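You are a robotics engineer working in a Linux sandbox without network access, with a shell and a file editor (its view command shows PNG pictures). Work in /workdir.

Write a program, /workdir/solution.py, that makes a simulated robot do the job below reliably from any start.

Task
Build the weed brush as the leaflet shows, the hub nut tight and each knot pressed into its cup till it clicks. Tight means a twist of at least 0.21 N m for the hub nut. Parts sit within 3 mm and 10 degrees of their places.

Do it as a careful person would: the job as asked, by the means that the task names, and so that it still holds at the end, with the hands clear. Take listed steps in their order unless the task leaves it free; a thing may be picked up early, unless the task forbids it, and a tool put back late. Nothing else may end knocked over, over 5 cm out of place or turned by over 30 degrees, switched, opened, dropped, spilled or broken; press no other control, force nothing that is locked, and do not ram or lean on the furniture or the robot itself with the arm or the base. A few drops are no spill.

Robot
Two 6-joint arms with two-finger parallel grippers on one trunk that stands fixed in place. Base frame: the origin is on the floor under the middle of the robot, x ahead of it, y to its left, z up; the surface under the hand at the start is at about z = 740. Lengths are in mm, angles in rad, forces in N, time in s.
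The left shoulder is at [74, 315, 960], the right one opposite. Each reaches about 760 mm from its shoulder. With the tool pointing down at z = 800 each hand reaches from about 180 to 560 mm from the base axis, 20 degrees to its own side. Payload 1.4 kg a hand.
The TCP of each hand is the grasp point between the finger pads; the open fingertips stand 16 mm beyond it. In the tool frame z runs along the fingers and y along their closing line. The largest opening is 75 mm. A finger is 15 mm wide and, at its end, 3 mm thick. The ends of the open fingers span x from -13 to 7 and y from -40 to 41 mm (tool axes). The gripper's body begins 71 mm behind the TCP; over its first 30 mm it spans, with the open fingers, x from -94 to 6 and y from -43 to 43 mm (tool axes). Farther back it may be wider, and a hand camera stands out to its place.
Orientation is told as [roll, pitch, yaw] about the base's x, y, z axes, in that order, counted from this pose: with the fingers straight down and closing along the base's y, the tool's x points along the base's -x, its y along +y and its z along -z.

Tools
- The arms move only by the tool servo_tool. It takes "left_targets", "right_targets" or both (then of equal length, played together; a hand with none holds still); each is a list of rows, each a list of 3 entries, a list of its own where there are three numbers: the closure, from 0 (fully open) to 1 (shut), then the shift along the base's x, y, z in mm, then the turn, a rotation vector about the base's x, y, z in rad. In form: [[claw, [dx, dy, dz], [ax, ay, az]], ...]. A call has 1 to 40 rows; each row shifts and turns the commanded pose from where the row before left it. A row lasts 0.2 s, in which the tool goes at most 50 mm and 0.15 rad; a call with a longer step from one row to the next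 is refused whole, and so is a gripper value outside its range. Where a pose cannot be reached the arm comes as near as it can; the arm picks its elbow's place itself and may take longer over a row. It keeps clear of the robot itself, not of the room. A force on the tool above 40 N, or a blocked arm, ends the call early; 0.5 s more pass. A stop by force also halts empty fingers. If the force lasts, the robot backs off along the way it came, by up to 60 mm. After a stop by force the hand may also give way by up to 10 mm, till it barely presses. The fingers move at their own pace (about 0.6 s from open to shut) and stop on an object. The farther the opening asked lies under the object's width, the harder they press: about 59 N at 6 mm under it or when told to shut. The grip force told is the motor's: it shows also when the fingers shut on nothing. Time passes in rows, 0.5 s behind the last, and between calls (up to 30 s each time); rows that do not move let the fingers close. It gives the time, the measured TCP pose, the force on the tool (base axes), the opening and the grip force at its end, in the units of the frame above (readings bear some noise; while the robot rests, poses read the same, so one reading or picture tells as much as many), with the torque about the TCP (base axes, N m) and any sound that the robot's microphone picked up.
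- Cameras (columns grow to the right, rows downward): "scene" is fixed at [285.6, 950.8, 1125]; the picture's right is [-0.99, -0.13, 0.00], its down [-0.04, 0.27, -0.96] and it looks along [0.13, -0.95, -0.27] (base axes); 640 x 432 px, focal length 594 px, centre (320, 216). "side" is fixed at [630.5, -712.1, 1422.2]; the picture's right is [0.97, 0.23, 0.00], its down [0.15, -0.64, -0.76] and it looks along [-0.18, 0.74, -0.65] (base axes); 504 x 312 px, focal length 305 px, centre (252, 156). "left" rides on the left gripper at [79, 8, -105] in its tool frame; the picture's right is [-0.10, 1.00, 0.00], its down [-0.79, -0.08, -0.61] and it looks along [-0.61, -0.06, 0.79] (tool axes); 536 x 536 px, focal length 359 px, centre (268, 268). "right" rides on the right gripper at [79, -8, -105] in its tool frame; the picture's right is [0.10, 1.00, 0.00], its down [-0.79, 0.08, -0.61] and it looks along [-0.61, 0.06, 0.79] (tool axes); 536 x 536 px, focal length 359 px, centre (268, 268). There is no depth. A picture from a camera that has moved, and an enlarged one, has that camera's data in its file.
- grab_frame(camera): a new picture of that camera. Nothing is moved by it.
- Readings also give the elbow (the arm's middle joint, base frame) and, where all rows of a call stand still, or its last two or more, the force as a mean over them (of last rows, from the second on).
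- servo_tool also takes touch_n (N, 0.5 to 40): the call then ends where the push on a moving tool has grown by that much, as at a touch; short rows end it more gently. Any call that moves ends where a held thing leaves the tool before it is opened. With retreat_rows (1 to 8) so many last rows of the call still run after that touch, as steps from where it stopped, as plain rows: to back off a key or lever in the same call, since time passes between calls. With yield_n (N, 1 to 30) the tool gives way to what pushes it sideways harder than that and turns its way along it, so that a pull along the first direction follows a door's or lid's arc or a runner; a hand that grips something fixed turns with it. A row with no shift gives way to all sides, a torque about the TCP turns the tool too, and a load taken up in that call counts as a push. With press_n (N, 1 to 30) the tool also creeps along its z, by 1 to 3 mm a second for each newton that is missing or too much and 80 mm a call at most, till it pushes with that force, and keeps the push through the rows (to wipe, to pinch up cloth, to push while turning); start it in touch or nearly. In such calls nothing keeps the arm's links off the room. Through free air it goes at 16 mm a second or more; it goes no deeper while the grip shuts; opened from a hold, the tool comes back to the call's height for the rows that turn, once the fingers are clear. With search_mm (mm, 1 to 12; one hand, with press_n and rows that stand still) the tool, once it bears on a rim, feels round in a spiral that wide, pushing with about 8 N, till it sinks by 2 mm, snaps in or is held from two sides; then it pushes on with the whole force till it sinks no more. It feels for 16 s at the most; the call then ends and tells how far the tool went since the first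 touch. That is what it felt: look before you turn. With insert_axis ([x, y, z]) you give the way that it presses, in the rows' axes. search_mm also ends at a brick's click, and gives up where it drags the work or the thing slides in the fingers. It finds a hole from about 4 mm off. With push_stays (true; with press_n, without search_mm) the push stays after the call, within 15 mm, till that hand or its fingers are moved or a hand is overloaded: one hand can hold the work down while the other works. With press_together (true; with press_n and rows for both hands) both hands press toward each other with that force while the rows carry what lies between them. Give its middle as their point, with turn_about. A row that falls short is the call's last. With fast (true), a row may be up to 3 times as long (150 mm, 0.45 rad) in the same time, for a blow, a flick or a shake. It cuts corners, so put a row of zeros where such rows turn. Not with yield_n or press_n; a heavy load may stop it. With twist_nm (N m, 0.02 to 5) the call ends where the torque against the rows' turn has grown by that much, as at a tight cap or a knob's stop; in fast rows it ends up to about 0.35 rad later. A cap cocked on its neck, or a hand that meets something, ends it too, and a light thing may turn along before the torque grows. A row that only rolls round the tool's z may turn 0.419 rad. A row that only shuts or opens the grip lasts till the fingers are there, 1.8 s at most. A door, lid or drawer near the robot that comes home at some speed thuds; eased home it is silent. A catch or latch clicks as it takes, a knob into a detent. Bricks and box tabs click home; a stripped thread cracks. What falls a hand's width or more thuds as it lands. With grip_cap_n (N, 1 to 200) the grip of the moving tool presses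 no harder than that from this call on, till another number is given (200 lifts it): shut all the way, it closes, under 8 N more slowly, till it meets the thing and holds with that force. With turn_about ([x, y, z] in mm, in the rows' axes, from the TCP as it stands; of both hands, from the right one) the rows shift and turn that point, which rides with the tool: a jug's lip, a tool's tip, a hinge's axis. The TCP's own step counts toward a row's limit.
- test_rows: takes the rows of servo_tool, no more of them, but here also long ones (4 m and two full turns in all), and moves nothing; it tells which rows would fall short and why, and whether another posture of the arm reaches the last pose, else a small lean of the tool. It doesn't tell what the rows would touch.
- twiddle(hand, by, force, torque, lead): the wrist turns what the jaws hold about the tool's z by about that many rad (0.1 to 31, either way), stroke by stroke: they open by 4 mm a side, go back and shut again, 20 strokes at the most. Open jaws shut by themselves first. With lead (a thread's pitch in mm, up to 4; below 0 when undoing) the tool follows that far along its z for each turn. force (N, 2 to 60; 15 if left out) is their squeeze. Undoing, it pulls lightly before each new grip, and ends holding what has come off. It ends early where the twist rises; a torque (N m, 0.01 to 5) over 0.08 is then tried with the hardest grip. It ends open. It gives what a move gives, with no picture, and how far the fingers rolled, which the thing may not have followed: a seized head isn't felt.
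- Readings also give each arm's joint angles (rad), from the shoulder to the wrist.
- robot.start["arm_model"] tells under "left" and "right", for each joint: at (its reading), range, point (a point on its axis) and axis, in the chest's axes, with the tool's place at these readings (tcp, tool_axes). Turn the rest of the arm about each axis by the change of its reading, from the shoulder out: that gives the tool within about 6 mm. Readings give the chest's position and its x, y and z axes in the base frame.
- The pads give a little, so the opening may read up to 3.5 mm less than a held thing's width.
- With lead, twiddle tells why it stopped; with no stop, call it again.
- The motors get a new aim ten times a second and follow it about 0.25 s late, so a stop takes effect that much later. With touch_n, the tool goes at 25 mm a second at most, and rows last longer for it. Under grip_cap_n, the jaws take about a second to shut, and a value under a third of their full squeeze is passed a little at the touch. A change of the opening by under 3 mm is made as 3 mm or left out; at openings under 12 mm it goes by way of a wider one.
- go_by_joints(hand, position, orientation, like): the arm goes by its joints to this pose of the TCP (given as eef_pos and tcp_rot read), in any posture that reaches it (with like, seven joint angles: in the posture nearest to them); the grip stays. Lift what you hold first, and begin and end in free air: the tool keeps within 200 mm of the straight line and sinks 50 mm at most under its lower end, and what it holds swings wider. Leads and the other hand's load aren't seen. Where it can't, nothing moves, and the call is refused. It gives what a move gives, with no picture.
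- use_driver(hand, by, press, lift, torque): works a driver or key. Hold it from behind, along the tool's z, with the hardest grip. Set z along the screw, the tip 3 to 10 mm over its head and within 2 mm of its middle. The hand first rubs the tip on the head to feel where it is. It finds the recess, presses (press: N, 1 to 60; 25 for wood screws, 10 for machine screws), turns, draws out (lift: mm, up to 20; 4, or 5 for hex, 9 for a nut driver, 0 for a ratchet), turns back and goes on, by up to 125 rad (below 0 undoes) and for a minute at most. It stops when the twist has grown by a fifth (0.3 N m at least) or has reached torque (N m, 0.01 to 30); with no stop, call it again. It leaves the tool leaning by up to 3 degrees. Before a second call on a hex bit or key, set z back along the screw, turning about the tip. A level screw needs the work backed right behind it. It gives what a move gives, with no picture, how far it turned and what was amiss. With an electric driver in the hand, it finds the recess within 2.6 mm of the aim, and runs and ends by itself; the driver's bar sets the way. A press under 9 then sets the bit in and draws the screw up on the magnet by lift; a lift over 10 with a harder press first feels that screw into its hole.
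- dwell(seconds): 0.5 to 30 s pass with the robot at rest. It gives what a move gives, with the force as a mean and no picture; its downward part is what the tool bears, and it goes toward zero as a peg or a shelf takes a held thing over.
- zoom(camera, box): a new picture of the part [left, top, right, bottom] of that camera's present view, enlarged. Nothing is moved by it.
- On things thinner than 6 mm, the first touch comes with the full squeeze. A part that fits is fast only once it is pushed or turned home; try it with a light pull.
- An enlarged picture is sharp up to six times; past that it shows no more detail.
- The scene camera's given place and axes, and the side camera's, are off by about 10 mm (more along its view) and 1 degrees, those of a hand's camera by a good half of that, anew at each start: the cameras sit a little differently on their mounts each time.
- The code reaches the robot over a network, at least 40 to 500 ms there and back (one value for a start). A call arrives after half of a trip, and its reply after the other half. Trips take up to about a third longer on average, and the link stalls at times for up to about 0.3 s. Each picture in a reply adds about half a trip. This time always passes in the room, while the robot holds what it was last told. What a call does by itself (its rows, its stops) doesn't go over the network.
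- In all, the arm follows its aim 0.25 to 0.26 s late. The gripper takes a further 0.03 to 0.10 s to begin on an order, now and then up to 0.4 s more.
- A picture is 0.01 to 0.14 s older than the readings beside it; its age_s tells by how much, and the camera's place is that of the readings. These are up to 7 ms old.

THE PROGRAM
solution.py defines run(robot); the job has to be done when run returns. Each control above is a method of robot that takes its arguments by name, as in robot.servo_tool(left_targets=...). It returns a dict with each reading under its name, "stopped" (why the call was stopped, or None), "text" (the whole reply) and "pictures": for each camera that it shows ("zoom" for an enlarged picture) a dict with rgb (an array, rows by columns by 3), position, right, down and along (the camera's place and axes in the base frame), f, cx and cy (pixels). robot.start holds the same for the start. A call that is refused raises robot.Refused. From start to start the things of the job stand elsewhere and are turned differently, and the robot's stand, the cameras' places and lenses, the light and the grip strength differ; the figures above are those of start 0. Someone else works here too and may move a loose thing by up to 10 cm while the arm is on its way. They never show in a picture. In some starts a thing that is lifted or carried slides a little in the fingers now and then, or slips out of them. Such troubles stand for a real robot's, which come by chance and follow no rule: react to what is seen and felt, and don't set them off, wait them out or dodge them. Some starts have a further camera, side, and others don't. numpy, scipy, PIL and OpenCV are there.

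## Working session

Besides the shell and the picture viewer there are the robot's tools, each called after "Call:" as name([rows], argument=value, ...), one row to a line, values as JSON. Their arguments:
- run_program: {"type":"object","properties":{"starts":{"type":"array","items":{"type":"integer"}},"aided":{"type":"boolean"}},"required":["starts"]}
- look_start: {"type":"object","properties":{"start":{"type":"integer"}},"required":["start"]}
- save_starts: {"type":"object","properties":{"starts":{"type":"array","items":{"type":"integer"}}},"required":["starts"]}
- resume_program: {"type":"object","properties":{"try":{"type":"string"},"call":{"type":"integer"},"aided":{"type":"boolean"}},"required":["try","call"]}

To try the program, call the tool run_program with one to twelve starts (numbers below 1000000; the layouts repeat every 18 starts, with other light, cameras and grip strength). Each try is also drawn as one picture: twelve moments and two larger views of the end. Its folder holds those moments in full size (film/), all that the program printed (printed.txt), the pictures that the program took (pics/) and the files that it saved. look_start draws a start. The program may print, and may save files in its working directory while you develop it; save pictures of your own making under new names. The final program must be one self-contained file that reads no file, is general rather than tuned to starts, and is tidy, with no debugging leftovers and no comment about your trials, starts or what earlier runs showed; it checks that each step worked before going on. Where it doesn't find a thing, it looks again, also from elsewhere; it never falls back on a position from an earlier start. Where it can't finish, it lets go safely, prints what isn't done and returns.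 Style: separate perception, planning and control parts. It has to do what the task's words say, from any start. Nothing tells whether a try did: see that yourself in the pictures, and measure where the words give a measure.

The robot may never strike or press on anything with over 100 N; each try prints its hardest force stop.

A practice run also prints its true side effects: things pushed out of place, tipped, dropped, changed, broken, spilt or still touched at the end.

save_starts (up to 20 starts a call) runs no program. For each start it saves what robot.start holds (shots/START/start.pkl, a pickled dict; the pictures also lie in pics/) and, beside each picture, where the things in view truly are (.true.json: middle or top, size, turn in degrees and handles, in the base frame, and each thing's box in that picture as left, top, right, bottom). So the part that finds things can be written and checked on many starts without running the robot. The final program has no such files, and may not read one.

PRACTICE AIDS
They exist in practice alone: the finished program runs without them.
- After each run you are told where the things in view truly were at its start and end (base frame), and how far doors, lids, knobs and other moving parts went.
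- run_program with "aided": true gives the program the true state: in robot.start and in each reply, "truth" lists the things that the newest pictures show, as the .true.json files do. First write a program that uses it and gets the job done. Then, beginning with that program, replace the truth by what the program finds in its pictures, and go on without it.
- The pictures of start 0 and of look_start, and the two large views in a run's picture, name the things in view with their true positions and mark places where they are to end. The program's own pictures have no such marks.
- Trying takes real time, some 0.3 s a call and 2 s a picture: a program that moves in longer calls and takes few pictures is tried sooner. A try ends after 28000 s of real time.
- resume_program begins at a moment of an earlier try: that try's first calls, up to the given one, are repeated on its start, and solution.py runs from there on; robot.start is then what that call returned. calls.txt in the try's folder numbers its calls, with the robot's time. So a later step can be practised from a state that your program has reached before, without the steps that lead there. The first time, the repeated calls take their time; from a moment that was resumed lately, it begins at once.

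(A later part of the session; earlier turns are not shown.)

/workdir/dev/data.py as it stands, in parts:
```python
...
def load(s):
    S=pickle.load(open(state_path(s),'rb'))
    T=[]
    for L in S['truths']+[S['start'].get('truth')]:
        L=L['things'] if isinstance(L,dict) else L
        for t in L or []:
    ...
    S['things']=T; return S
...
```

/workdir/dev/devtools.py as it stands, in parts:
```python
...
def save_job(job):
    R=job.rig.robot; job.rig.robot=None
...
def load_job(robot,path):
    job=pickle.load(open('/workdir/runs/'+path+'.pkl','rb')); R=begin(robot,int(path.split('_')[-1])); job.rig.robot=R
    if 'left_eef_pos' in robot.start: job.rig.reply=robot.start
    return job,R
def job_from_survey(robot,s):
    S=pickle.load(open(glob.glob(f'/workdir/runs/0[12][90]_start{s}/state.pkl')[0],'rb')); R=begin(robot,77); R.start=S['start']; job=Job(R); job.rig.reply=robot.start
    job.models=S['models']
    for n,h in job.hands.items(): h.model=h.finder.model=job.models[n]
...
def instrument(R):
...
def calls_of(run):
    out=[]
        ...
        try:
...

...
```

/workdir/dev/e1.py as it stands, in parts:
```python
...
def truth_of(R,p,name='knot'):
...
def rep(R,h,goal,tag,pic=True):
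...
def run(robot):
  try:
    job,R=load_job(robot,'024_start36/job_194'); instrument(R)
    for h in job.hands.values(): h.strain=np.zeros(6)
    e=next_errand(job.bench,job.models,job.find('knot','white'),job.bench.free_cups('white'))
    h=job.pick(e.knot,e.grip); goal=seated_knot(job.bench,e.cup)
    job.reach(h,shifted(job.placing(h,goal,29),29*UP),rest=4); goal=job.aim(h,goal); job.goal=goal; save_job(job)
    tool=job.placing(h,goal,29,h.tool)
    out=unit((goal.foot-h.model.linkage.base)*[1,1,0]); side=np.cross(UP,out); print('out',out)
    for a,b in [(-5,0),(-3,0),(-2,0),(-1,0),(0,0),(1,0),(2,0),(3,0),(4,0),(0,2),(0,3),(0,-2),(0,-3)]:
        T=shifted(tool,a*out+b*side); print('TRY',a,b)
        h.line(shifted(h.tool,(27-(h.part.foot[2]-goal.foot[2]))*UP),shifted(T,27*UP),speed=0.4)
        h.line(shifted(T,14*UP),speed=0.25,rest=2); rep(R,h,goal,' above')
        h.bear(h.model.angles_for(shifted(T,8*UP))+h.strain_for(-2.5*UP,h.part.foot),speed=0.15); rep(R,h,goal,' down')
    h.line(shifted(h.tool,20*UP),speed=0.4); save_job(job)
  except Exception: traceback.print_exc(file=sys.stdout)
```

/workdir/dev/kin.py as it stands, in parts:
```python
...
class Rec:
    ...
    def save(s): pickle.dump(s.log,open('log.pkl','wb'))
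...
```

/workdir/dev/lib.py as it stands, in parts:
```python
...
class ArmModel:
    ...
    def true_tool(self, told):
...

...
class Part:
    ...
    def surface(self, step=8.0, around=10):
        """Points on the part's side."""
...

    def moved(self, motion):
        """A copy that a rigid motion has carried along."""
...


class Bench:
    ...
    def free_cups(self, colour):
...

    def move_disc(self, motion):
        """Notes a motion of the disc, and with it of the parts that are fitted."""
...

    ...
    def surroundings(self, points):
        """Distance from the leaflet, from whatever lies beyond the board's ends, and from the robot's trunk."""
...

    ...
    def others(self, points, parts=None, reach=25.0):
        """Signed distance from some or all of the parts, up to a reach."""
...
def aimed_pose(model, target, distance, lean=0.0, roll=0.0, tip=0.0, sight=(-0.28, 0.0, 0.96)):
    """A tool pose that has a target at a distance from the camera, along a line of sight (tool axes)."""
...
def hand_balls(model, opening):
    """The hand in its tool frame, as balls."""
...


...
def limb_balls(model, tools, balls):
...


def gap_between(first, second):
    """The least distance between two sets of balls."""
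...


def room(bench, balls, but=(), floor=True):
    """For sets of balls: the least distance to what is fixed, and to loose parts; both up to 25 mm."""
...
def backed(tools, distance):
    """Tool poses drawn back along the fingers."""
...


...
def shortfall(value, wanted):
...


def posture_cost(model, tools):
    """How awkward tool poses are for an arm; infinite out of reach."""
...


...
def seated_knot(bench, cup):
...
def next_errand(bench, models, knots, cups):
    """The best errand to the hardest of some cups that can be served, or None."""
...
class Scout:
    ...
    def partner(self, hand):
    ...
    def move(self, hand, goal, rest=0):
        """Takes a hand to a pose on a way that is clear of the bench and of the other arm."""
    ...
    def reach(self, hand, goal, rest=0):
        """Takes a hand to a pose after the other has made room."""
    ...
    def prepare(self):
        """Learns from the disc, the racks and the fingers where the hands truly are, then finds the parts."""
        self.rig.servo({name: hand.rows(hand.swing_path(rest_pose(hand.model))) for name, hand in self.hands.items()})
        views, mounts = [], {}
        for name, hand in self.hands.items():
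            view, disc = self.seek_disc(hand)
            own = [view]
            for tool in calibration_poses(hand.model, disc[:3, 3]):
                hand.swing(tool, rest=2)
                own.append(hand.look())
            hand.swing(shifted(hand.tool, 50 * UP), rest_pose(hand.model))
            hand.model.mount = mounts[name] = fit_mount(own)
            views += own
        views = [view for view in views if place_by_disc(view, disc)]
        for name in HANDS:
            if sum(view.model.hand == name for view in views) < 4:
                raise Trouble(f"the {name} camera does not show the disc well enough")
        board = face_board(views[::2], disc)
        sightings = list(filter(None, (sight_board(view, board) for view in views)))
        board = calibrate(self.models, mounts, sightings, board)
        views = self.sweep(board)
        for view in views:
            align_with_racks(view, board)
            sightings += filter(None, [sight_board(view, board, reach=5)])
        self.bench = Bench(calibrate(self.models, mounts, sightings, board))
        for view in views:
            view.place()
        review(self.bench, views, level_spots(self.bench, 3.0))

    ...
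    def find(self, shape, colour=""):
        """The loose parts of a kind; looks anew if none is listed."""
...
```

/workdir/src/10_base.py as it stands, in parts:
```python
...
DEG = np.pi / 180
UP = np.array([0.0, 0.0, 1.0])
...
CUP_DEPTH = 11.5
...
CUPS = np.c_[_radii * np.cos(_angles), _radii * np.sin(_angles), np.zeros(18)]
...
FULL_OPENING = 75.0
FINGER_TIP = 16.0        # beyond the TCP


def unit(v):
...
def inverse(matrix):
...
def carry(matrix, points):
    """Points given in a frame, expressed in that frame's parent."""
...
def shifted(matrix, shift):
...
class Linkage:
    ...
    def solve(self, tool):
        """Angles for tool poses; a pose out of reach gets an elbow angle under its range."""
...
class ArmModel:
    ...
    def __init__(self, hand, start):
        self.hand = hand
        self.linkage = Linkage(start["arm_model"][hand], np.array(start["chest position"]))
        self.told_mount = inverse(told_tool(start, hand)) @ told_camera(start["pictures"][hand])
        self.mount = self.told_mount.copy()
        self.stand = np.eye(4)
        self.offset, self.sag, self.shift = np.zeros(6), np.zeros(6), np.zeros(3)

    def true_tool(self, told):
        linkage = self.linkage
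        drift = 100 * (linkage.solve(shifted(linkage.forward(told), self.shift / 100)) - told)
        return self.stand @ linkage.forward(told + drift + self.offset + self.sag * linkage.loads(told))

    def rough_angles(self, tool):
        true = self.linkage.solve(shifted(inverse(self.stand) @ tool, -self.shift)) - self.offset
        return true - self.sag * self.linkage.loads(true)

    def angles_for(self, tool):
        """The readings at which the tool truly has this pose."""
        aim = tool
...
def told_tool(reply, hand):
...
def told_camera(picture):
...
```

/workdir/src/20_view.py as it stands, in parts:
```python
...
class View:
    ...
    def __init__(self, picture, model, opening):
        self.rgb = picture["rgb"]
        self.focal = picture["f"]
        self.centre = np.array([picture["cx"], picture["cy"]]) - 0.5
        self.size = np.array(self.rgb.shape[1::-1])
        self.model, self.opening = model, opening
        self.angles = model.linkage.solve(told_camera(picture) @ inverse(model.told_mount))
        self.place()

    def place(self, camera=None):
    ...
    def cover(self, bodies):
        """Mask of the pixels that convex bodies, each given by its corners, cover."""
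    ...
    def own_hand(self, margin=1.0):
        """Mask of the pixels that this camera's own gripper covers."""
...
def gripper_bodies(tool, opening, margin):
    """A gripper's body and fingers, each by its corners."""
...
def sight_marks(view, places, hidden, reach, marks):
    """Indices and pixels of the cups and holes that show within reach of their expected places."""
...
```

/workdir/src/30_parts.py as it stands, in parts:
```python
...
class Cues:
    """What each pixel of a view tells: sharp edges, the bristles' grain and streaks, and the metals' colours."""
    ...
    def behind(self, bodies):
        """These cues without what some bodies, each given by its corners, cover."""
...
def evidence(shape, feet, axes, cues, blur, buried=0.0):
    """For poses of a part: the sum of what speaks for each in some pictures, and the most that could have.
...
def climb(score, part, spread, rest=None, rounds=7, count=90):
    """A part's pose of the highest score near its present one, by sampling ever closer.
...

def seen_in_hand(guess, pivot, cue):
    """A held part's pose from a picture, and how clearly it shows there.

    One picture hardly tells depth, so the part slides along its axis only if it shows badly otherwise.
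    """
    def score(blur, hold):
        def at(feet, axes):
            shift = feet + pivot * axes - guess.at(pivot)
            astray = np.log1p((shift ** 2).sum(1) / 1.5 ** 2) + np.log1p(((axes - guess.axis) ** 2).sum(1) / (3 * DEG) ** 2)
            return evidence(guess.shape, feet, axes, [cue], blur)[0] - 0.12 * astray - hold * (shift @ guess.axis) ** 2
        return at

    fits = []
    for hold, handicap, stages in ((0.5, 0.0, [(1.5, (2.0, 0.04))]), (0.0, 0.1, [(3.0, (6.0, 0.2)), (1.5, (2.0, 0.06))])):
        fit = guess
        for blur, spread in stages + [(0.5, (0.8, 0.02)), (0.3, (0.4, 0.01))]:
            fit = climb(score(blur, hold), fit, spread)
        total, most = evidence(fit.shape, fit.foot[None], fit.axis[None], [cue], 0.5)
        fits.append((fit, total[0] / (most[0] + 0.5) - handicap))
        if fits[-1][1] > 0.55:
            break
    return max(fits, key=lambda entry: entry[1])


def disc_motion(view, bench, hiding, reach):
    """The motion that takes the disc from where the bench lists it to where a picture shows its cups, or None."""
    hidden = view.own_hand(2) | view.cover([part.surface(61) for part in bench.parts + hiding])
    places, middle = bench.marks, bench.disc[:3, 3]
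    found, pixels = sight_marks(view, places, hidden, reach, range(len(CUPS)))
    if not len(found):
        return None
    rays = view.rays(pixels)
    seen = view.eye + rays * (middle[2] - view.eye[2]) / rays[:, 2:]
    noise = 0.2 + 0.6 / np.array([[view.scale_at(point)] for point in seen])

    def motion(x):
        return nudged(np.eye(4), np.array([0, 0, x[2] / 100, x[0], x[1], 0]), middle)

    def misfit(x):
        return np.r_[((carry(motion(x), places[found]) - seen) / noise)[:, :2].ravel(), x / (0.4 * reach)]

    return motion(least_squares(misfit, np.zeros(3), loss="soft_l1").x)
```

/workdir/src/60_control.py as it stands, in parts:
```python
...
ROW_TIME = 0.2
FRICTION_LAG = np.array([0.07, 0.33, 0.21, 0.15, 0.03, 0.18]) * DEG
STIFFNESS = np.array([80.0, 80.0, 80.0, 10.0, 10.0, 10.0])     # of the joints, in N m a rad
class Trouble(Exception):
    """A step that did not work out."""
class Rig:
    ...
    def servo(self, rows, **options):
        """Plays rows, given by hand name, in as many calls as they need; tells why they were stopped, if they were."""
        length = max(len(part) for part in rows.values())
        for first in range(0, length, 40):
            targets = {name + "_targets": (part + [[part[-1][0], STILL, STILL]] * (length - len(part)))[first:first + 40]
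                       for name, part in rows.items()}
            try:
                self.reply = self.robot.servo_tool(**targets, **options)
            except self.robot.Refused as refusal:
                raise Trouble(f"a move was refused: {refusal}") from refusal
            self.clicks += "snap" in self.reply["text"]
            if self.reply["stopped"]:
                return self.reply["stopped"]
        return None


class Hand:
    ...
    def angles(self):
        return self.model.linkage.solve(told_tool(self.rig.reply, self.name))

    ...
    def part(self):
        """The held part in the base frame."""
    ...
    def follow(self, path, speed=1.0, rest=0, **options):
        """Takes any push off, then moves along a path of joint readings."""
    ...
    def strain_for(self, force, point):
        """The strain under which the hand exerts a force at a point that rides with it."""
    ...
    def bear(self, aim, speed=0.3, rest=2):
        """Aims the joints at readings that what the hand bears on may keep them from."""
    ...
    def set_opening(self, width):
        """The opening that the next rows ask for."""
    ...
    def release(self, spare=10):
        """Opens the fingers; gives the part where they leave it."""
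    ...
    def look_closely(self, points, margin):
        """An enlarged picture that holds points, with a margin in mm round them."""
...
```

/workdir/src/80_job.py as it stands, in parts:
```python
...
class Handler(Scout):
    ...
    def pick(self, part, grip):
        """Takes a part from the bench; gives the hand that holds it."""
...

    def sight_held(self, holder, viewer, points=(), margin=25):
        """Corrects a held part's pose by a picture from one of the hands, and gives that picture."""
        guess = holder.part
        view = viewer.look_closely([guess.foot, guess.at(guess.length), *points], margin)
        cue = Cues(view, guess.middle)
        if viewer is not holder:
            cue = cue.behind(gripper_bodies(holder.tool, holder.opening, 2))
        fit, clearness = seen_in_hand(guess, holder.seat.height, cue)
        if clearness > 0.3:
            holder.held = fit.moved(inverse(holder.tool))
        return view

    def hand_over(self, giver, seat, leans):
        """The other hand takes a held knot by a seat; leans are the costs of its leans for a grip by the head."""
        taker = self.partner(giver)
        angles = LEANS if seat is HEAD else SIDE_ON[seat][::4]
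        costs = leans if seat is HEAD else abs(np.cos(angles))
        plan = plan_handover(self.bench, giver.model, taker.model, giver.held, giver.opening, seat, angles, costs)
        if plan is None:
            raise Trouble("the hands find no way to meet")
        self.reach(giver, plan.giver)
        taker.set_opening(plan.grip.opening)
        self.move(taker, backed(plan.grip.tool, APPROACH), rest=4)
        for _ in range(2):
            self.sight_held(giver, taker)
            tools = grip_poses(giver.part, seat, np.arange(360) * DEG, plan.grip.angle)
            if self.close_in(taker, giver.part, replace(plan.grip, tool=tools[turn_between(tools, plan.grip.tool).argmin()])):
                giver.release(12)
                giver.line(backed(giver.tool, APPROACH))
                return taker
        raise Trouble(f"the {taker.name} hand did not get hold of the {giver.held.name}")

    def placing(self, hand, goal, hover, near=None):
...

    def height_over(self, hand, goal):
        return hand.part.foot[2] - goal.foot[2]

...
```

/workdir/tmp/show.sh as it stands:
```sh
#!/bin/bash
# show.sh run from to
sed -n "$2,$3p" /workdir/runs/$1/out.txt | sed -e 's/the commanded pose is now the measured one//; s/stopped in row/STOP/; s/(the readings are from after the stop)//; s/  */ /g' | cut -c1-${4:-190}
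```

```bash
cd /workdir && python3 - <<'E'
def sub(path,a,b,cnt=1):
    s=open(path).read(); assert s.count(a)>=1,(path,a); open(path,'w').write(s.replace(a,b) if cnt==0 else s.replace(a,b,cnt))
B='/workdir/src/10_base.py'
sub(B,'''        self.offset, self.sag, self.shift = np.zeros(6), np.zeros(6), np.zeros(3)

''','''        self.offset, self.sag, self.shift = np.zeros(6), np.zeros(6), np.zeros(3)
        self.heading, self.backlash = self.linkage.solve(told_tool(start, hand))[0], 0.0

    def note(self, told):
        """Keeps track of the backlash of the upright joint, which gravity does not take up."""
        heading = self.linkage.solve(told)[0]
        self.heading, self.backlash = heading, np.clip(self.backlash + heading - self.heading, -BACKLASH, BACKLASH)

    def angles_at(self, told):
        """The joints' readings at a told tool pose, less the backlash."""
        return self.linkage.solve(told) - self.backlash * np.eye(6)[0]

''')
sub(B,'''FINGER_TIP = 16.0        # beyond the TCP
''','''FINGER_TIP = 16.0        # beyond the TCP
BACKLASH = 0.1 * DEG
''')
sub('/workdir/src/20_view.py','self.angles = model.linkage.solve(told_camera(picture) @ inverse(model.told_mount))','self.angles = model.angles_at(told_camera(picture) @ inverse(model.told_mount))')
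C='/workdir/src/60_control.py'
sub(C,'np.array([0.07, 0.33, 0.21, 0.15, 0.03, 0.18]) * DEG','np.array([0.17, 0.33, 0.21, 0.15, 0.03, 0.18]) * DEG')
sub(C,'return self.model.linkage.solve(told_tool(self.rig.reply, self.name))','return self.model.angles_at(told_tool(self.rig.reply, self.name))')
sub(C,'''            self.clicks += "snap" in self.reply["text"]
''','''            for name, hand in self.hands.items():
                hand.model.note(told_tool(self.reply, name))
            self.clicks += "snap" in self.reply["text"]
            if "out of reach" in self.reply["text"]:
                return "it cannot go as far"
''')
P='/workdir/src/30_parts.py'
s=open(P).read(); i=s.index('def seen_in_hand'); j=s.index('    found, pixels = sight_marks(view, places, hidden, reach, range(len(CUPS)))')
s=s[:i]+'''def seen_in_hand(guess, pivot, cues):
    """A held part's pose from pictures, and how clearly it shows there.

    A single picture hardly tells depth, so then the part slides along its axis only if it shows badly otherwise.
    """
    def score(blur, hold):
        def at(feet, axes):
            shift = feet + pivot * axes - guess.at(pivot)
            astray = np.log1p((shift ** 2).sum(1) / 1.5 ** 2) + np.log1p(((axes - guess.axis) ** 2).sum(1) / (3 * DEG) ** 2)
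            return evidence(guess.shape, feet, axes, cues, blur)[0] - 0.12 * astray - hold * (shift @ guess.axis) ** 2
        return at

    fits = []
    near = (0.5, 0.0, [(1.5, (2.0, 0.04))]) if len(cues) == 1 else (0.01, 0.0, [(3.0, (3.5, 0.05)), (1.5, (1.5, 0.04))])
    for hold, handicap, stages in (near, (0.0, 0.1, [(3.0, (6.0, 0.2)), (1.5, (2.0, 0.06))])):
        fit = guess
        for blur, spread in stages + [(0.5, (0.8, 0.02)), (0.3, (0.4, 0.01))]:
            fit = climb(score(blur, hold), fit, spread)
        total, most = evidence(fit.shape, fit.foot[None], fit.axis[None], cues, 0.5)
        fits.append((fit, total[0] / (most[0] + 0.5) - handicap))
        if fits[-1][1] > 0.55:
            break
    return max(fits, key=lambda entry: entry[1])


def disc_motion(view, bench, hiding, reach):
    """The motion that takes the disc from where the bench lists it to where a picture shows its cups, or None.

    hiding are further bodies in the way, each given by its corners.
    """
    hidden = view.own_hand(2) | view.cover([part.surface(61) for part in bench.parts] + hiding)
    places, middle = bench.marks, bench.disc[:3, 3]
'''+s[j:]
open(P,'w').write(s)
open('/workdir/src/50_moves.py','a').write('''

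def watching_pose(bench, model, point, limb, other_eye):
    """A pose from which a hand sees a point past the other arm, and from another side than that arm's camera; or None."""
    best, least = None, np.inf
    for distance, lean, tip in itertools.product((290, 350), range(5, 50, 10), (0, 14, -14, 28, -28)):
        tool = aimed_pose(model, point, distance, lean * DEG, 0.0, tip * DEG)
        sight = unit(carry(tool, model.mount[:3, 3]) - point)
        line = point + np.outer(np.arange(20, 220, 10), sight)
        free = min(bench.others(line).min(), gap_between(np.c_[line, np.zeros(len(line))], limb))
        own = limb_balls(model, tool, hand_balls(model, FULL_OPENING))
        gap = min(gap_between(own, limb), 2 * min(room(bench, own)) + 20)
        cost = (0.3 * posture_cost(model, tool) + 8 * (unit(sight[:2]) @ unit((other_eye - point)[:2])) ** 2
                + ((sight[2] - 0.7) / 0.2) ** 2 + 0.04 * shortfall(free, 14) ** 2 + 0.002 * shortfall(gap, 70) ** 2)
        if gap > 35 and cost < least:
            best, least = tool, cost
    return best
''')
J='/workdir/src/80_job.py'
s=open(J).read(); i=s.index('    def sight_held'); j=s.index('    def hand_over')
s=s[:i]+'''    def sight_held(self, holder, views):
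        """Corrects a held part's pose by pictures from the hands."""
        guess, hiding = holder.part, gripper_bodies(holder.tool, holder.opening, 2)
        cues = [Cues(view, guess.middle).behind([] if view.model is holder.model else hiding) for view in views]
        fit, clearness = seen_in_hand(guess, holder.seat.height, cues)
        if clearness > 0.3:
            holder.held = fit.moved(inverse(holder.tool))

'''+s[j:]
s=s.replace("            self.sight_held(giver, taker)\n","            self.sight_held(giver, [taker.look_closely(giver.part.surface(61), 15)])\n")
i=s.index('    def aim'); j=s.index('    def height_over')
s=s[:i]+'''    def post_watcher(self, hand, point):
        """Sets the other hand where its camera sees a point from another side."""
        watcher = self.partner(hand)
        tool = watching_pose(self.bench, watcher.model, point, hand.limb, carry(hand.tool, hand.model.mount[:3, 3]))
        if tool is None:
            raise Trouble(f"the {watcher.name} hand finds no place to watch from")
        watcher.set_opening(FULL_OPENING)
        self.move(watcher, tool, rest=4)

    def aim(self, hand, goal):
        """Looks at the held part and the disc from two sides; gives the goal as the pictures show it."""
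        points = [hand.part.foot, hand.part.at(goal.length), goal.at(CUP_DEPTH)]
        own, other = (viewer.look_closely(points, 30 if goal.shape == "knot" else 65) for viewer in (hand, self.partner(hand)))
        hiding = [hand.part.surface(61), *gripper_bodies(hand.tool, hand.opening, 2)]
        motion = disc_motion(own, self.bench, hiding, 7)
        if motion is not None:
            self.bench.move_disc(motion)
            goal = goal.moved(motion)
        motion = disc_motion(other, self.bench, hiding, 7)
        if motion is not None:
            other.place(inverse(motion) @ other.camera)
        self.sight_held(hand, [own, other])
        return goal

'''+s[j:]
open(J,'w').write(s)
D='/workdir/dev/devtools.py'
sub(D,"""    if 'left_eef_pos' in robot.start: job.rig.reply=robot.start
""","""    if 'left_eef_pos' in robot.start: job.rig.reply=robot.start
    for h in job.hands.values():
        if not hasattr(h,'strain'): h.strain=np.zeros(6)
        if not hasattr(h.model,'backlash'): h.model.heading,h.model.backlash=h.model.linkage.solve(told_tool(job.rig.reply,h.name))[0],0.0
""")
E
python3 build.py; cat > dev/e2.py <<'E'
from e1 import *
def run(robot):
  try:
    job,R=load_job(robot,'024_start36/job_194'); instrument(R)
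    e=next_errand(job.bench,job.models,job.find('knot','white'),job.bench.free_cups('white'))
    h=job.pick(e.knot,e.grip); goal=seated_knot(job.bench,e.cup)
    job.reach(h,shifted(job.placing(h,goal,29),29*UP),rest=4); job.post_watcher(h,goal.at(20)); save_job(job)
    out=unit((goal.foot-h.model.linkage.base)*[1,1,0]); side=np.cross(UP,out); print('out',out)
    for a,b in [(0,0),(0,0),(1.5,0),(-1.5,0),(0,1.5),(0,-1.5),(2.5,0),(-2.5,0),(0,2.5),(0,-2.5),(0,0),(0,0)]:
        print('TRY',a,b); goal=job.aim(h,goal); tool=job.placing(h,goal,29,h.tool); T=shifted(tool,a*out+b*side)
        h.line(shifted(T,19*UP),speed=0.25,rest=1); rep(R,h,goal,' above',False)
        h.bear(h.model.angles_for(shifted(T,6*UP)),speed=0.15); rep(R,h,goal,' down',False)
        if job.height_over(h,goal)>8.5:
            h.bear(h.model.angles_for(shifted(T,9*UP))+h.strain_for(-3*UP,h.part.foot),speed=0.15); rep(R,h,goal,' 3N',False)
        last=(a,b)==(0,0) and job.height_over(h,goal)<8 and R.n>270
        if last: break
        h.line(shifted(h.tool,(15-job.height_over(h,goal))*UP),shifted(tool,29*UP),speed=0.3,rest=3)
    if last:
      for F in (2,5,8,11,14,17,20,24):
        h.bear(h.model.angles_for(shifted(tool,1*UP))+h.strain_for(-F*UP,h.part.foot),speed=0.3,rest=4); rep(R,h,goal,f' press {F}')
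        if job.rig.clicks: break
      h.follow(h.angles[None],speed=0.3,rest=3); rep(R,h,goal,' unloaded')
      h.release(); h.line(backed(h.tool,28),speed=0.5); h.look_closely(goal.middle,40); print(truth_of(R,goal.middle))
  except Exception: traceback.print_exc(file=sys.stdout)
E
sed -i 's/e1/e2/' solution.py
```

```text
(no output)
```

Call:
resume_program(try="024_start36", call=194, aided=true)

```text
start 36: the program ran to its end; ended at 648 s after 75 calls; force stops 0; side effects: wb white2 is still touched; picture: runs/026_start36/film.png
truly, at the start (base frame, mm): drive hub middle [348.0, 200.0, 756.0], turned -76.0 degrees; hub nut middle [595.0, -333.0, 759.0], turned -157.0 degrees; white knot middle [600.0, 222.0, 758.0], turned -6.0 degrees; white knot middle [470.0, 224.0, 779.0], turned 92.0 degrees; white knot middle [410.0, 337.0, 779.0], turned -90.0 degrees; white knot middle [580.0, -171.0, 758.0], turned 67.0 degrees; white knot middle [410.0, -221.0, 779.0], turned -90.0 degrees; white knot middle [619.0, -129.0, 758.0], turned -7.0 degrees; brown knot middle [552.0, 180.0, 758.0], turned 50.0 degrees; brown knot middle [591.0, 357.0, 758.0], turned -131.0 degrees; brown knot middle [470.0, 337.0, 779.0], turned -90.0 degrees; brown knot middle [470.0, -165.0, 779.0], turned -90.0 degrees; brown knot middle [569.0, -217.0, 758.0], turned 179.0 degrees; brown knot middle [353.0, -330.0, 758.0], turned -70.0 degrees; black knot middle [530.0, 225.0, 779.0], turned -90.0 degrees; black knot middle [530.0, 281.0, 779.0], turned -90.0 degrees
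truly, at the end (base frame, mm): drive hub middle [503.0, 30.0, 766.0], turned -91.0 degrees; hub nut middle [503.0, 30.0, 784.0], turned -129.0 degrees; white knot middle [600.0, 222.0, 759.0], turned -4.0 degrees; white knot middle [470.0, 225.0, 779.0], turned 92.0 degrees; white knot middle [550.0, 58.0, 812.0], turned -122.0 degrees; white knot middle [580.0, -171.0, 758.0], turned 67.0 degrees; white knot middle [410.0, -221.0, 779.0], turned -90.0 degrees; white knot middle [619.0, -129.0, 759.0], turned -5.0 degrees; brown knot middle [551.0, 180.0, 758.0], turned 50.0 degrees; brown knot middle [590.0, 358.0, 758.0], turned -131.0 degrees; brown knot middle [470.0, 337.0, 779.0], turned -90.0 degrees; brown knot middle [470.0, -165.0, 779.0], turned -90.0 degrees; brown knot middle [569.0, -217.0, 758.0], turned 179.0 degrees; brown knot middle [353.0, -329.0, 758.0], turned -71.0 degrees; black knot middle [530.0, 225.0, 779.0], turned -90.0 degrees; black knot middle [530.0, 281.0, 779.0], turned -90.0 degrees
```

```bash
cd /workdir; d=$(ls -d runs/026*); grep -vE "^ +(#|off|height)" $d/out.txt | sed -e 's/strain \[0. 0. 0. 0. 0. 0.\]//; s/  */ /g' | cut -c1-230
```

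```text
PICK left white knot [410.16 336.89 779.5 ] [0. 0. 1.] seat 52.0 angle 25 open 36.5 cost 0.2
 seen white knot [414.68 337.72 779.5 ] ax=[0. 0. 1.] tilt=0.0 | ERR [3.9 0.7 0.1] tilt=0 yaw=-90.0 white knot q 0.71 open 36.5 cost 0.0
 take True 22.4 part in tool [ 0.3 -1.02 6.4 ] [-0.42 0. -0.91]
SAVED job_204 t=549.3 cpu=3
out [ 0.9 -0.44 -0. ]
TRY 0 0
 disc (array([505.1, 30.9]), -1.27) []
 disc (array([503.2, 32.2]), -1.16) []
 inhand q 1.38 dfoot [-2.28 -0.67 2.4 ] dtop [-1.28 1.37 2.35] white knot [551.48 59.59 817.9 ] ax=[0.02 0.04 1. ] tilt=2.4 | ERR [2.7 0.6 1.5] tilt=2 yaw=-122.0 white knot
 above foot-goal [ 0.7 -0. 22.2] ax [-0. 0.2] tau [ 0.06 -0.11 0.09 0.16 -0.03 0.05] truth model [554.9 57.9 812.2]
 down foot-goal [ 0.6 -0.5 5.3] ax [-0.2 0.1] strain [ 0.01 0.05 -0.3 0.47 -0.02 -0.04] tau [ 0.14 -0.03 -0.41 -0.4 -0.03 0.02] truth model [554.7 57.5 795.3]
TRY 0 0
 disc (array([505.5, 30.9]), -1.24) []
 disc (array([503. , 32.2]), -1.22) []
 inhand q 1.45 dfoot [-0.05 0.06 -0.41] dtop [ 0.84 0.03 -0.42] white knot [554.96 57.78 815.97] ax=[ 0.01 -0. 1. ] tilt=0.6 | ERR [3.2 0.8 1.6] tilt=1 yaw=-121.0 white knot
 above foot-goal [-0.9 0. 21.3] ax [0.3 0.1] tau [-0.13 -0.2 -0.47 -0.39 0.03 -0.02] truth model [553.8 58. 811.3]
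 down foot-goal [ 0.6 -0.1 6.4] ax [-0.1 0.1] strain [-0.03 0.07 -0.09 0.17 -0.12 -0.3 ] tau [ 0.08 0.08 0.06 0.03 -0.01 -0.01] truth model [555.1 57.8 796.4]
TRY 1.5 0
 disc (array([505.4, 31. ]), -1.13) []
 disc (array([503. , 32.2]), -1.4) []
 inhand q 1.4 dfoot [ 0.35 -0.04 0.37] dtop [-0.03 -0.1 0.37] white knot [555.08 57.79 817.69] ax=[-0.01 -0. 1. ] tilt=0.5 | ERR [3.3 0.8 1.3] tilt=2 yaw=-122.0 white knot
 above foot-goal [ 3.8 -2. 21.2] ax [-0.4 0.1] tau [ 0.32 -0.28 -0.1 0.04 -0.1 0.06] truth model [558.1 56.1 811.2]
 down foot-goal [ 0.7 -0.3 4. ] ax [ 0.2 -0.3] strain [ 0.06 -0.41 0.38 -0.34 0.07 -0.25] tau [-0.16 0.19 0.23 0.15 0.03 0.01] truth model [555.3 57.6 794. ]
TRY -1.5 0
 disc (array([505.2, 30.8]), -1.27) []
 disc (array([503.4, 31.8]), -1.07) []
 inhand q 1.45 dfoot [-0.36 0.37 0.06] dtop [-0.2 0.29 0.05] white knot [552.24 58.27 816.83] ax=[ 0.01 -0.01 1. ] tilt=0.6 | ERR [2.4 0.3 1.4] tilt=1 yaw=-122.0 white knot
 above foot-goal [-2.2 1.9 19. ] ax [0.1 0.1] tau [ 0.07 0.14 0.57 0.53 -0.06 -0. ] truth model [552.1 59.7 809. ]
 down foot-goal [0.1 0.4 6.7] ax [-0.3 0.3] strain [-0.13 0.18 -0.28 0.5 -0.29 -0.36] tau [ 0.04 0.04 0.28 0.25 -0.03 -0.01] truth model [554.2 58.2 796.7]
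TRY 0 1.5
 disc (array([504.9, 31.1]), -1.31) []
 disc (array([503.3, 32. ]), -1.24) []
 inhand q 1.35 dfoot [-0.02 -0.07 -0.31] dtop [-0.63 -0.14 -0.32] white knot [554.71 57.7 820.93] ax=[-0.02 0. 1. ] tilt=0.9 | ERR [2.9 0.7 1.5] tilt=2 yaw=-122.0 white knot
 above foot-goal [ 1. -0.1 19.1] ax [0. 0.2] tau [-0.24 -0.92 -1.26 -0.86 0.05 -0.03] truth model [555.1 58. 809.1]
 down foot-goal [ 1.6 1.8 11.1] ax [-0.1 -0.1] strain [-0.06 0.16 0.87 -1.01 0. -0.28] tau [-0.3 -1.75 -1.14 -0.29 0.07 -0.04] truth model [555.6 59.8 801.1]
 3N foot-goal [-0.3 1.3 1.8] ax [0.4 0.1] strain [-0.11 0.5 0.25 1.78 -0.36 -0.34] tau [-0.69 -1.02 -0.75 -0.3 0.23 -0.07] truth model [553.9 59.4 791.8]
TRY 0 -1.5
 disc (array([505.3, 30.7]), -1.28) []
 disc (array([503.8, 31.5]), -1.08) []
 inhand q 1.43 dfoot [ 1.07 -0.85 0.07] dtop [ 0.35 -0.01 0.08] white knot [554.61 59.86 816.2 ] ax=[-0. 0.01 1. ] tilt=0.5 | ERR [2.8 0.9 1.8] tilt=1 yaw=-122.0 white knot
 above foot-goal [ 1. -2.9 23.3] ax [-0.7 0.4] tau [-0.37 0.74 1.22 0.92 0.11 -0.03] truth model [555. 54.9 813.3]
 down foot-goal [-0.1 -1.5 11.2] ax [-0.1 -0.1] strain [ 0.04 0.25 0.71 -0.88 0.18 0.01] tau [-0.38 -0.88 -0.29 0.16 0.09 0.01] truth model [554.2 56.1 801.2]
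 3N foot-goal [-0.8 -0. 1.8] ax [ 0.2 -0.6] strain [0.08 0.18 0.87 1.22 0.69 0.08] tau [ 0.07 -1.65 -1.03 -0.28 -0.05 0.01] truth model [553.7 57.3 791.8]
TRY 2.5 0
 disc (array([505.3, 31.3]), -1.3) []
 disc (array([503.9, 31.3]), -0.95) []
 inhand q 1.45 dfoot [ 0.45 -0.28 0.14] dtop [-0.11 -0.18 0.14] white knot [553.73 57.81 815.21] ax=[-0. -0.01 1. ] tilt=0.6 | ERR [2.9 0.8 1.8] tilt=1 yaw=-122.0 white knot
 above foot-goal [ 4.2 -1.4 22.8] ax [-0.7 0.3] tau [-0.22 -0.24 0.05 0.2 0.04 0.02] truth model [558.3 56.9 812.8]
 down foot-goal [ 0.3 -0.4 2.3] ax [ 0.6 -0.1] strain [-0.07 -0.45 0.14 -0.27 -0.27 -0.1 ] tau [ 0.13 0.08 0.46 0.47 -0.05 0.01] truth model [555.1 57.8 792.3]
TRY -2.5 0
 disc (array([505. , 30.7]), -1.32) []
 disc (array([503.3, 31.7]), -1.14) []
 inhand q 1.43 dfoot [-0.15 0.2 0.12] dtop [0.45 0.12 0.11] white knot [553.45 58.23 816.21] ax=[ 0.02 -0. 1. ] tilt=1.0 | ERR [2.6 0.2 1.8] tilt=0 yaw=-122.0 white knot
 above foot-goal [-3.4 1.9 18.3] ax [0.3 0. ] tau [ 0.23 -0.27 -0.29 -0.16 -0.06 0.03] truth model [550.9 59.4 808.3]
 down foot-goal [-2.5 -0.3 13. ] ax [-0.2 0.2] strain [ 0.11 0.72 0.21 -0.64 0.02 0.22] tau [ 0.03 -1.92 -1. -0.03 -0. 0.04] truth model [551.5 57.3 803. ]
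 3N foot-goal [-2.9 0.2 12.5] ax [-0.3 -0.1] strain [0.21 1.61 0.51 0.85 0.52 0.24] tau [-0.27 -1.04 -0.34 0.2 0.08 -0.02] truth model [551.1 57.7 802.5]
TRY 0 2.5
 disc (array([505.1, 31.4]), -1.27) []
 disc (array([503.4, 31.7]), -1.23) []
 inhand q 1.4 dfoot [-0.27 0.02 0.31] dtop [-0.07 -0.24 0.31] white knot [553.85 55.9 821.02] ax=[-0. -0.01 1. ] tilt=0.4 | ERR [3.1 0.9 1.6] tilt=2 yaw=-122.0 white knot
 above foot-goal [ 1.8 2.4 17.7] ax [ 0.1 -0.1] tau [ 0.28 -0.21 -0.49 -0.42 -0.08 0.01] truth model [556. 60.6 807.7]
 down foot-goal [ 1. 2.7 13.1] ax [0.1 0. ] strain [-0.07 0.38 0.95 -1.41 -0.04 -0.01] tau [ 0.19 -1.97 -1.31 -0.35 -0.13 0.03] truth model [555.2 60.9 803.1]
 3N foot-goal [ 0.4 2.5 12.4] ax [0.1 0.3] strain [-0.13 1.58 0.58 0.67 -0.1 0.17] tau [ 0.15 -1.83 -0.97 -0.1 -0.07 0.02] truth model [554.6 60.9 802.4]
TRY 0 -2.5
 disc (array([505.3, 30.8]), -1.27) []
 disc (array([503.8, 31.4]), -1.16) []
 inhand q 1.36 dfoot [ 0.29 0.36 -0.25] dtop [ 0.58 0.14 -0.25] white knot [554.76 59.73 820.01] ax=[0.01 0. 1. ] tilt=0.4 | ERR [3. 0.7 1.6] tilt=1 yaw=-122.0 white knot
 above foot-goal [-0.4 -3.9 21.3] ax [-0.2 0.2] tau [ 0.49 -0.14 -0.33 -0.28 -0.11 0.01] truth model [554. 53.9 811.3]
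 down foot-goal [-1.8 -2.5 12.7] ax [-0.3 0.1] strain [ 0.08 0.91 -0.21 -0.44 0.06 -0.06] tau [-0.09 -1.92 -1.09 -0.12 0.03 -0.04] truth model [552.5 55.2 802.7]
 3N foot-goal [-2.2 -2.5 11.9] ax [-0.1 0. ] strain [ 0.06 1.67 0.28 1. 0.09 -0.29] tau [ 0.07 -2.35 -1.2 -0.06 -0.07 0.02] truth model [552.2 55.2 801.9]
TRY 0 0
 disc (array([505.5, 31.2]), -1.21) []
 disc (array([503.9, 31.3]), -1.26) []
 inhand q 1.43 dfoot [-0.72 0.36 0.09] dtop [-0.27 0.23 0.09] white knot [553.27 58.28 818.23] ax=[ 0.01 -0. 1. ] tilt=0.4 | ERR [3.5 1.3 1.8] tilt=1 yaw=-123.0 white knot
 above foot-goal [-0.9 0.6 17.3] ax [0.2 0. ] tau [-0.23 -0.29 -0.21 -0.05 0.09 -0.01] truth model [553.7 58.7 807.3]
 down foot-goal [0.7 0.1 5.2] ax [-0. 0.1] strain [-0.05 -0.13 0.05 0.14 0.03 0.08] tau [ 0.18 -0.22 -0.09 0.03 -0.02 -0.03] truth model [555.2 58.4 795.2]
TRY 0 0
 disc (array([505.3, 30.8]), -1.29) []
 disc (array([503.8, 31.3]), -1.21) []
 inhand q 1.43 dfoot [-0.01 -0.16 -0.14] dtop [-0.46 0.09 -0.14] white knot [553.98 58.38 816.97] ax=[-0.01 0. 1. ] tilt=0.4 | ERR [3.2 0.4 1.6] tilt=2 yaw=-122.0 white knot
 above foot-goal [ 1.9 -0.1 22.5] ax [-0.4 0.1] tau [-0.41 0.04 0.13 0.1 0.11 -0.02] truth model [556.1 57.7 812.5]
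 down foot-goal [0.4 0.3 4.8] ax [ 0.1 -0. ] strain [-0.07 -0.34 0.41 -0.21 -0.07 -0.05] tau [-0.22 0.03 0.05 0.04 0.04 -0. ] truth model [554.9 58. 794.8]
```

```bash
cd /workdir
python3 -c "
from PIL import Image
a=Image.open('start0/pics/000_scene.png').convert('RGB'); b=Image.open('start0/pics/000_side.png').convert('RGB').resize((698,432))
c=Image.new('RGB',(1338,432)); c.paste(a,(0,0)); c.paste(b,(640,0)); c.save('tmp/a.png')"; tmp/show.sh 024_start52 80 100 250
```

```text
===== 0 put the drive hub on
PICK left hub [198.41 36.89 754.87] [-0.21 -0.23 0.95] seat 8.5 angle 45 open 54.0 cost 10.6
 #78 t=174.4 l[30] p=[222.7, 51.1, 855.9] F=[0.3, 0.3, -0.6] Mz=0.0 w=66.0 
 #79 zoom left
 #80 t=177.0 l[9] p=[240.5, 56.2, 829.6] F=[0.0, 0.8, 0.4] Mz=-0.03 w=66.0 
 #81 zoom left
 seen hub [197.42 37.37 755.22] ax=[-0.23 -0.23 0.95] tilt=18.8 corner=22.5 | ERR [-2.4 -1.6 0.8] tilt=20 yaw=-66.0 drive hub q 0.61 open 54.0 cost 4.9
 #82 t=179.0 l[4] p=[222.0, 56.1, 796.4] F=[0.7, -0.3, -0.4] Mz=-0.02 w=53.9 
 off [ 0.2 1. -0.2] 0.6 elbow 103
 #83 t=180.2 l[3] p=[215.8, 56.8, 786.1] F=[0.6, 0.5, -1.0] Mz=-0.01 w=53.9 
 off [-1.1 1.4 -1.7] 0.3 elbow 105
 #84 t=181.7 l[4] p=[211.7, 55.3, 780.9] F=[4.5, -0.8, 5.2] Mz=-0.09 w=53.9 
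 off [ 3.7 -0.6 8.7] 0.6 elbow 106
 #85 t=182.5 l[1] p=[211.7, 55.3, 781.0] F=[3.7, -0.6, 4.9] Mz=-0.06 w=53.9 ["left hand out of reach, approached as far as the arm can: row 1 (row 1: the arm would meet the robot's body; short by 9.0 mm and 0.017 rad)"]
 off [ 3.7 -0.6 8.8] 0.6 elbow 106
 #86 t=183.5 l[2] p=[211.7, 55.3, 781.0] F=[4.1, -0.5, 5.2] Mz=-0.07 w=53.9 
 #87 t=185.1 l[5] p=[236.2, 52.4, 821.7] F=[-0.6, -0.5, -0.1] Mz=0.04 w=53.9 
 off [-4. -1.9 -6.7] 0.6 elbow 98
!!! the left hand did not get hold of the hub ['<module>', 'run', 'whole', 'go_on', 'persist', 'fit_hub', 'carry_to', 'pick']
Trouble: the left hand did not get hold of the hub.
PICK left hub [197.42 37.37 755.22] [-0.23 -0.23 0.95] seat 8.5 angle 50 open 56.0 cost 8.3
```

View /workdir/tmp/a.png

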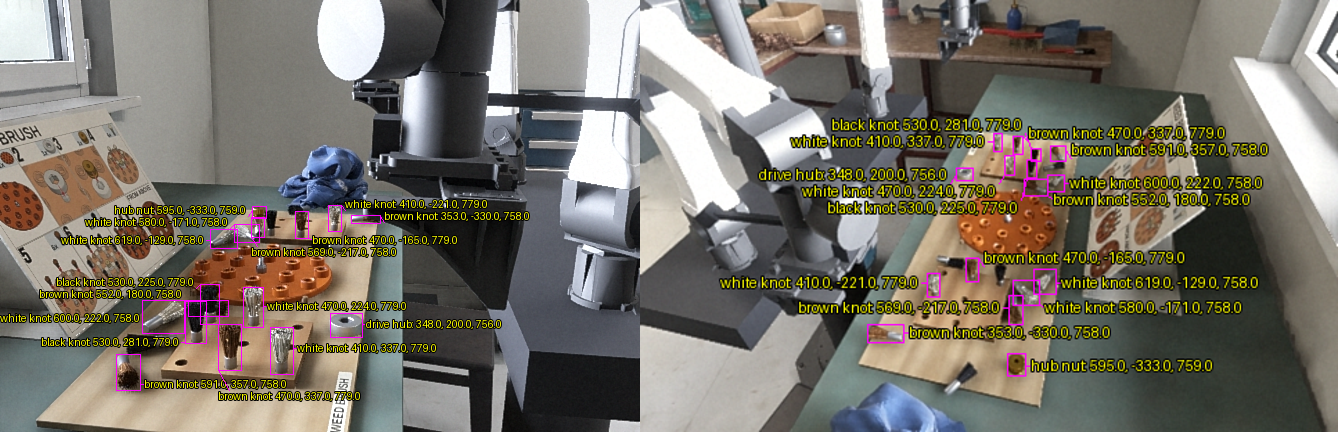

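```bash
cd /workdir && cat > tmp/t.py <<'E'
import sys; sys.path.insert(0,'/workdir/dev')
from data import *
job=pickle.load(open('/workdir/runs/024_start52/job_77.pkl','rb')); m=job.models['left']
print(m.shift,m.offset/DEG,m.linkage.base)
for c in calls_of('024_start52'):
    if c[0]>77 and c[1]=='servo_tool' and 'left_targets' in c[2] and np.linalg.norm(c[3]['left_wrist_force'])>3:
        q=m.linkage.solve(told_tool(c[3],'left')); T=m.true_tool(q); b=limb_balls(m,T,hand_balls(m,c[3]['left_grip_width']))
        d=job.bench.surroundings(b[:,:3])-b[:,3]; i=d.argmin(); loc=carry(inverse(T),b[i,:3])
        print(c[0],'F',c[3]['left_wrist_force'],'M',c[3]['left_moment'],'q',(q/DEG).round(),'tcp',T[:3,3].round(),'x',T[:3,0],'z',T[:3,2],'gap',d[i].round(),b[i].round(),loc.round())
E
./py tmp/t.py; grep -E "^(PICK|!!!|ENTER)" runs/024_start52/out.txt | cut -c1-150
```

```text
[-20.88  -4.16   3.96] [ 0.53  0.6  -0.14 -4.8   0.24  2.25] [ 60.2 300.  960.1]
84 F [4.5, -0.8, 5.2] M [0.06, 0.54, -0.09] q [-53.  38. 106.  62.  23. 113.] tcp [206.  36. 776.] x [ 0.82  0.31 -0.48] z [-0.51  0.01 -0.86] gap 9.0 [162.  61. 871.   0.] [-75. -50. -59.]
85 F [3.7, -0.6, 4.9] M [0.11, 0.53, -0.06] q [-53.  38. 106.  62.  23. 113.] tcp [206.  36. 776.] x [ 0.82  0.31 -0.48] z [-0.51  0.01 -0.86] gap 9.0 [162.  61. 871.   0.] [-75. -50. -59.]
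86 F [4.1, -0.5, 5.2] M [0.12, 0.53, -0.07] q [-53.  38. 106.  62.  23. 113.] tcp [206.  36. 776.] x [ 0.82  0.31 -0.48] z [-0.51  0.01 -0.86] gap 9.0 [162.  61. 871.   0.] [-75. -50. -59.]
94 F [5.0, -0.3, 5.4] M [0.0, 0.68, -0.15] q [-49.  39. 107.  60.  29. 112.] tcp [205.  39. 770.] x [ 0.75  0.36 -0.55] z [-0.57 -0.07 -0.82] gap 10.0 [165.  64. 867.   0.] [-75. -52. -59.]
95 F [5.3, 0.7, 5.8] M [0.03, 0.7, -0.14] q [-49.  39. 107.  60.  29. 112.] tcp [205.  39. 770.] x [ 0.75  0.36 -0.55] z [-0.57 -0.07 -0.82] gap 10.0 [165.  65. 867.   0.] [-75. -52. -59.]
96 F [4.8, 0.5, 5.4] M [0.07, 0.66, -0.14] q [-49.  39. 107.  60.  29. 112.] tcp [205.  39. 770.] x [ 0.75  0.36 -0.55] z [-0.57 -0.07 -0.82] gap 10.0 [165.  65. 867.   0.] [-75. -52. -59.]
141 F [3.9, 0.8, 5.4] M [0.06, 0.61, -0.1] q [-53.  38. 106.  62.  23. 113.] tcp [206.  36. 776.] x [ 0.82  0.31 -0.48] z [-0.51  0.01 -0.86] gap 9.0 [161.  61. 871.   0.] [-75. -50. -59.]
142 F [3.4, -0.1, 5.0] M [0.07, 0.62, -0.09] q [-53.  38. 106.  62.  23. 113.] tcp [206.  36. 776.] x [ 0.82  0.31 -0.48] z [-0.51  0.01 -0.86] gap 9.0 [161.  61. 871.   0.] [-75. -50. -59.]
143 F [4.5, 0.5, 5.2] M [0.08, 0.59, -0.1] q [-53.  38. 106.  62.  23. 113.] tcp [206.  36. 776.] x [ 0.82  0.31 -0.48] z [-0.51  0.01 -0.86] gap 9.0 [162.  61. 871.   0.] [-75. -50. -59.]
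151 F [3.2, 0.4, 4.3] M [0.03, 0.48, -0.1] q [-50.  39. 107.  60.  29. 112.] tcp [206.  39. 770.] x [ 0.75  0.36 -0.55] z [-0.57 -0.07 -0.82] gap 10.0 [165.  64. 868.   0.] [-75. -52. -59.]
152 F [4.9, 1.6, 5.9] M [-0.02, 0.64, -0.16] q [-50.  38. 107.  60.  29. 112.] tcp [205.  39. 770.] x [ 0.75  0.36 -0.55] z [-0.56 -0.08 -0.82] gap 10.0 [165.  65. 867.   0.] [-75. -52. -59.]
153 F [3.6, 1.0, 5.0] M [0.01, 0.65, -0.12] q [-50.  38. 107.  60.  29. 112.] tcp [205.  39. 770.] x [ 0.75  0.36 -0.55] z [-0.56 -0.08 -0.82] gap 10.0 [165.  65. 867.   0.] [-75. -52. -59.]
161 F [3.5, 0.2, 3.9] M [0.08, 0.42, -0.07] q [-50.  38. 107.  60.  28. 112.] tcp [206.  38. 770.] x [ 0.76  0.35 -0.55] z [-0.56 -0.07 -0.83] gap 11.0 [165.  64. 868.   0.] [-75. -52. -59.]
162 F [4.4, 1.1, 5.6] M [0.04, 0.66, -0.14] q [-50.  38. 107.  60.  28. 112.] tcp [206.  38. 770.] x [ 0.76  0.35 -0.55] z [-0.56 -0.07 -0.83] gap 10.0 [165.  64. 867.   0.] [-75. -52. -59.]
163 F [4.3, -0.7, 5.6] M [0.08, 0.64, -0.09] q [-50.  38. 107.  60.  28. 112.] tcp [206.  38. 770.] x [ 0.76  0.35 -0.55] z [-0.56 -0.07 -0.83] gap 10.0 [165.  64. 868.   0.] [-75. -52. -59.]
PICK left hub [198.41  36.89 754.87] [-0.21 -0.23  0.95] seat 8.5 angle 45 open 54.0 cost 10.6
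!!! the left hand did not get hold of the hub ['<module>', 'run', 'whole', 'go_on', 'persist', 'fit_hub', 'carry_to', 'pick']
PICK left hub [197.42  37.37 755.22] [-0.23 -0.23  0.95] seat 8.5 angle 50 open 56.0 cost 8.3
!!! the left hand did not get hold of the hub ['<module>', 'run', 'whole', 'go_on', 'persist', 'fit_hub', 'carry_to', 'pick']
PICK left hub [198.15  37.31 755.18] [-0.2  -0.23  0.95] seat 8.5 angle 45 open 54.0 cost 9.2
!!! the left hand did not get hold of the hub ['<module>', 'run', 'whole', 'go_on', 'persist', 'fit_hub', 'carry_to', 'pick']
PICK left hub [197.34  37.33 755.22] [-0.23 -0.23  0.95] seat 8.5 angle 50 open 56.0 cost 8.3
!!! the left hand did not get hold of the hub ['<module>', 'run', 'whole', 'go_on', 'persist', 'fit_hub', 'carry_to', 'pick']
PICK left hub [197.07  37.52 755.  ] [-0.22 -0.23  0.95] seat 8.5 angle 50 open 56.0 cost 8.4
!!! the left hand did not get hold of the hub ['<module>', 'run', 'whole', 'go_on', 'persist', 'fit_hub', 'carry_to', 'pick']
```

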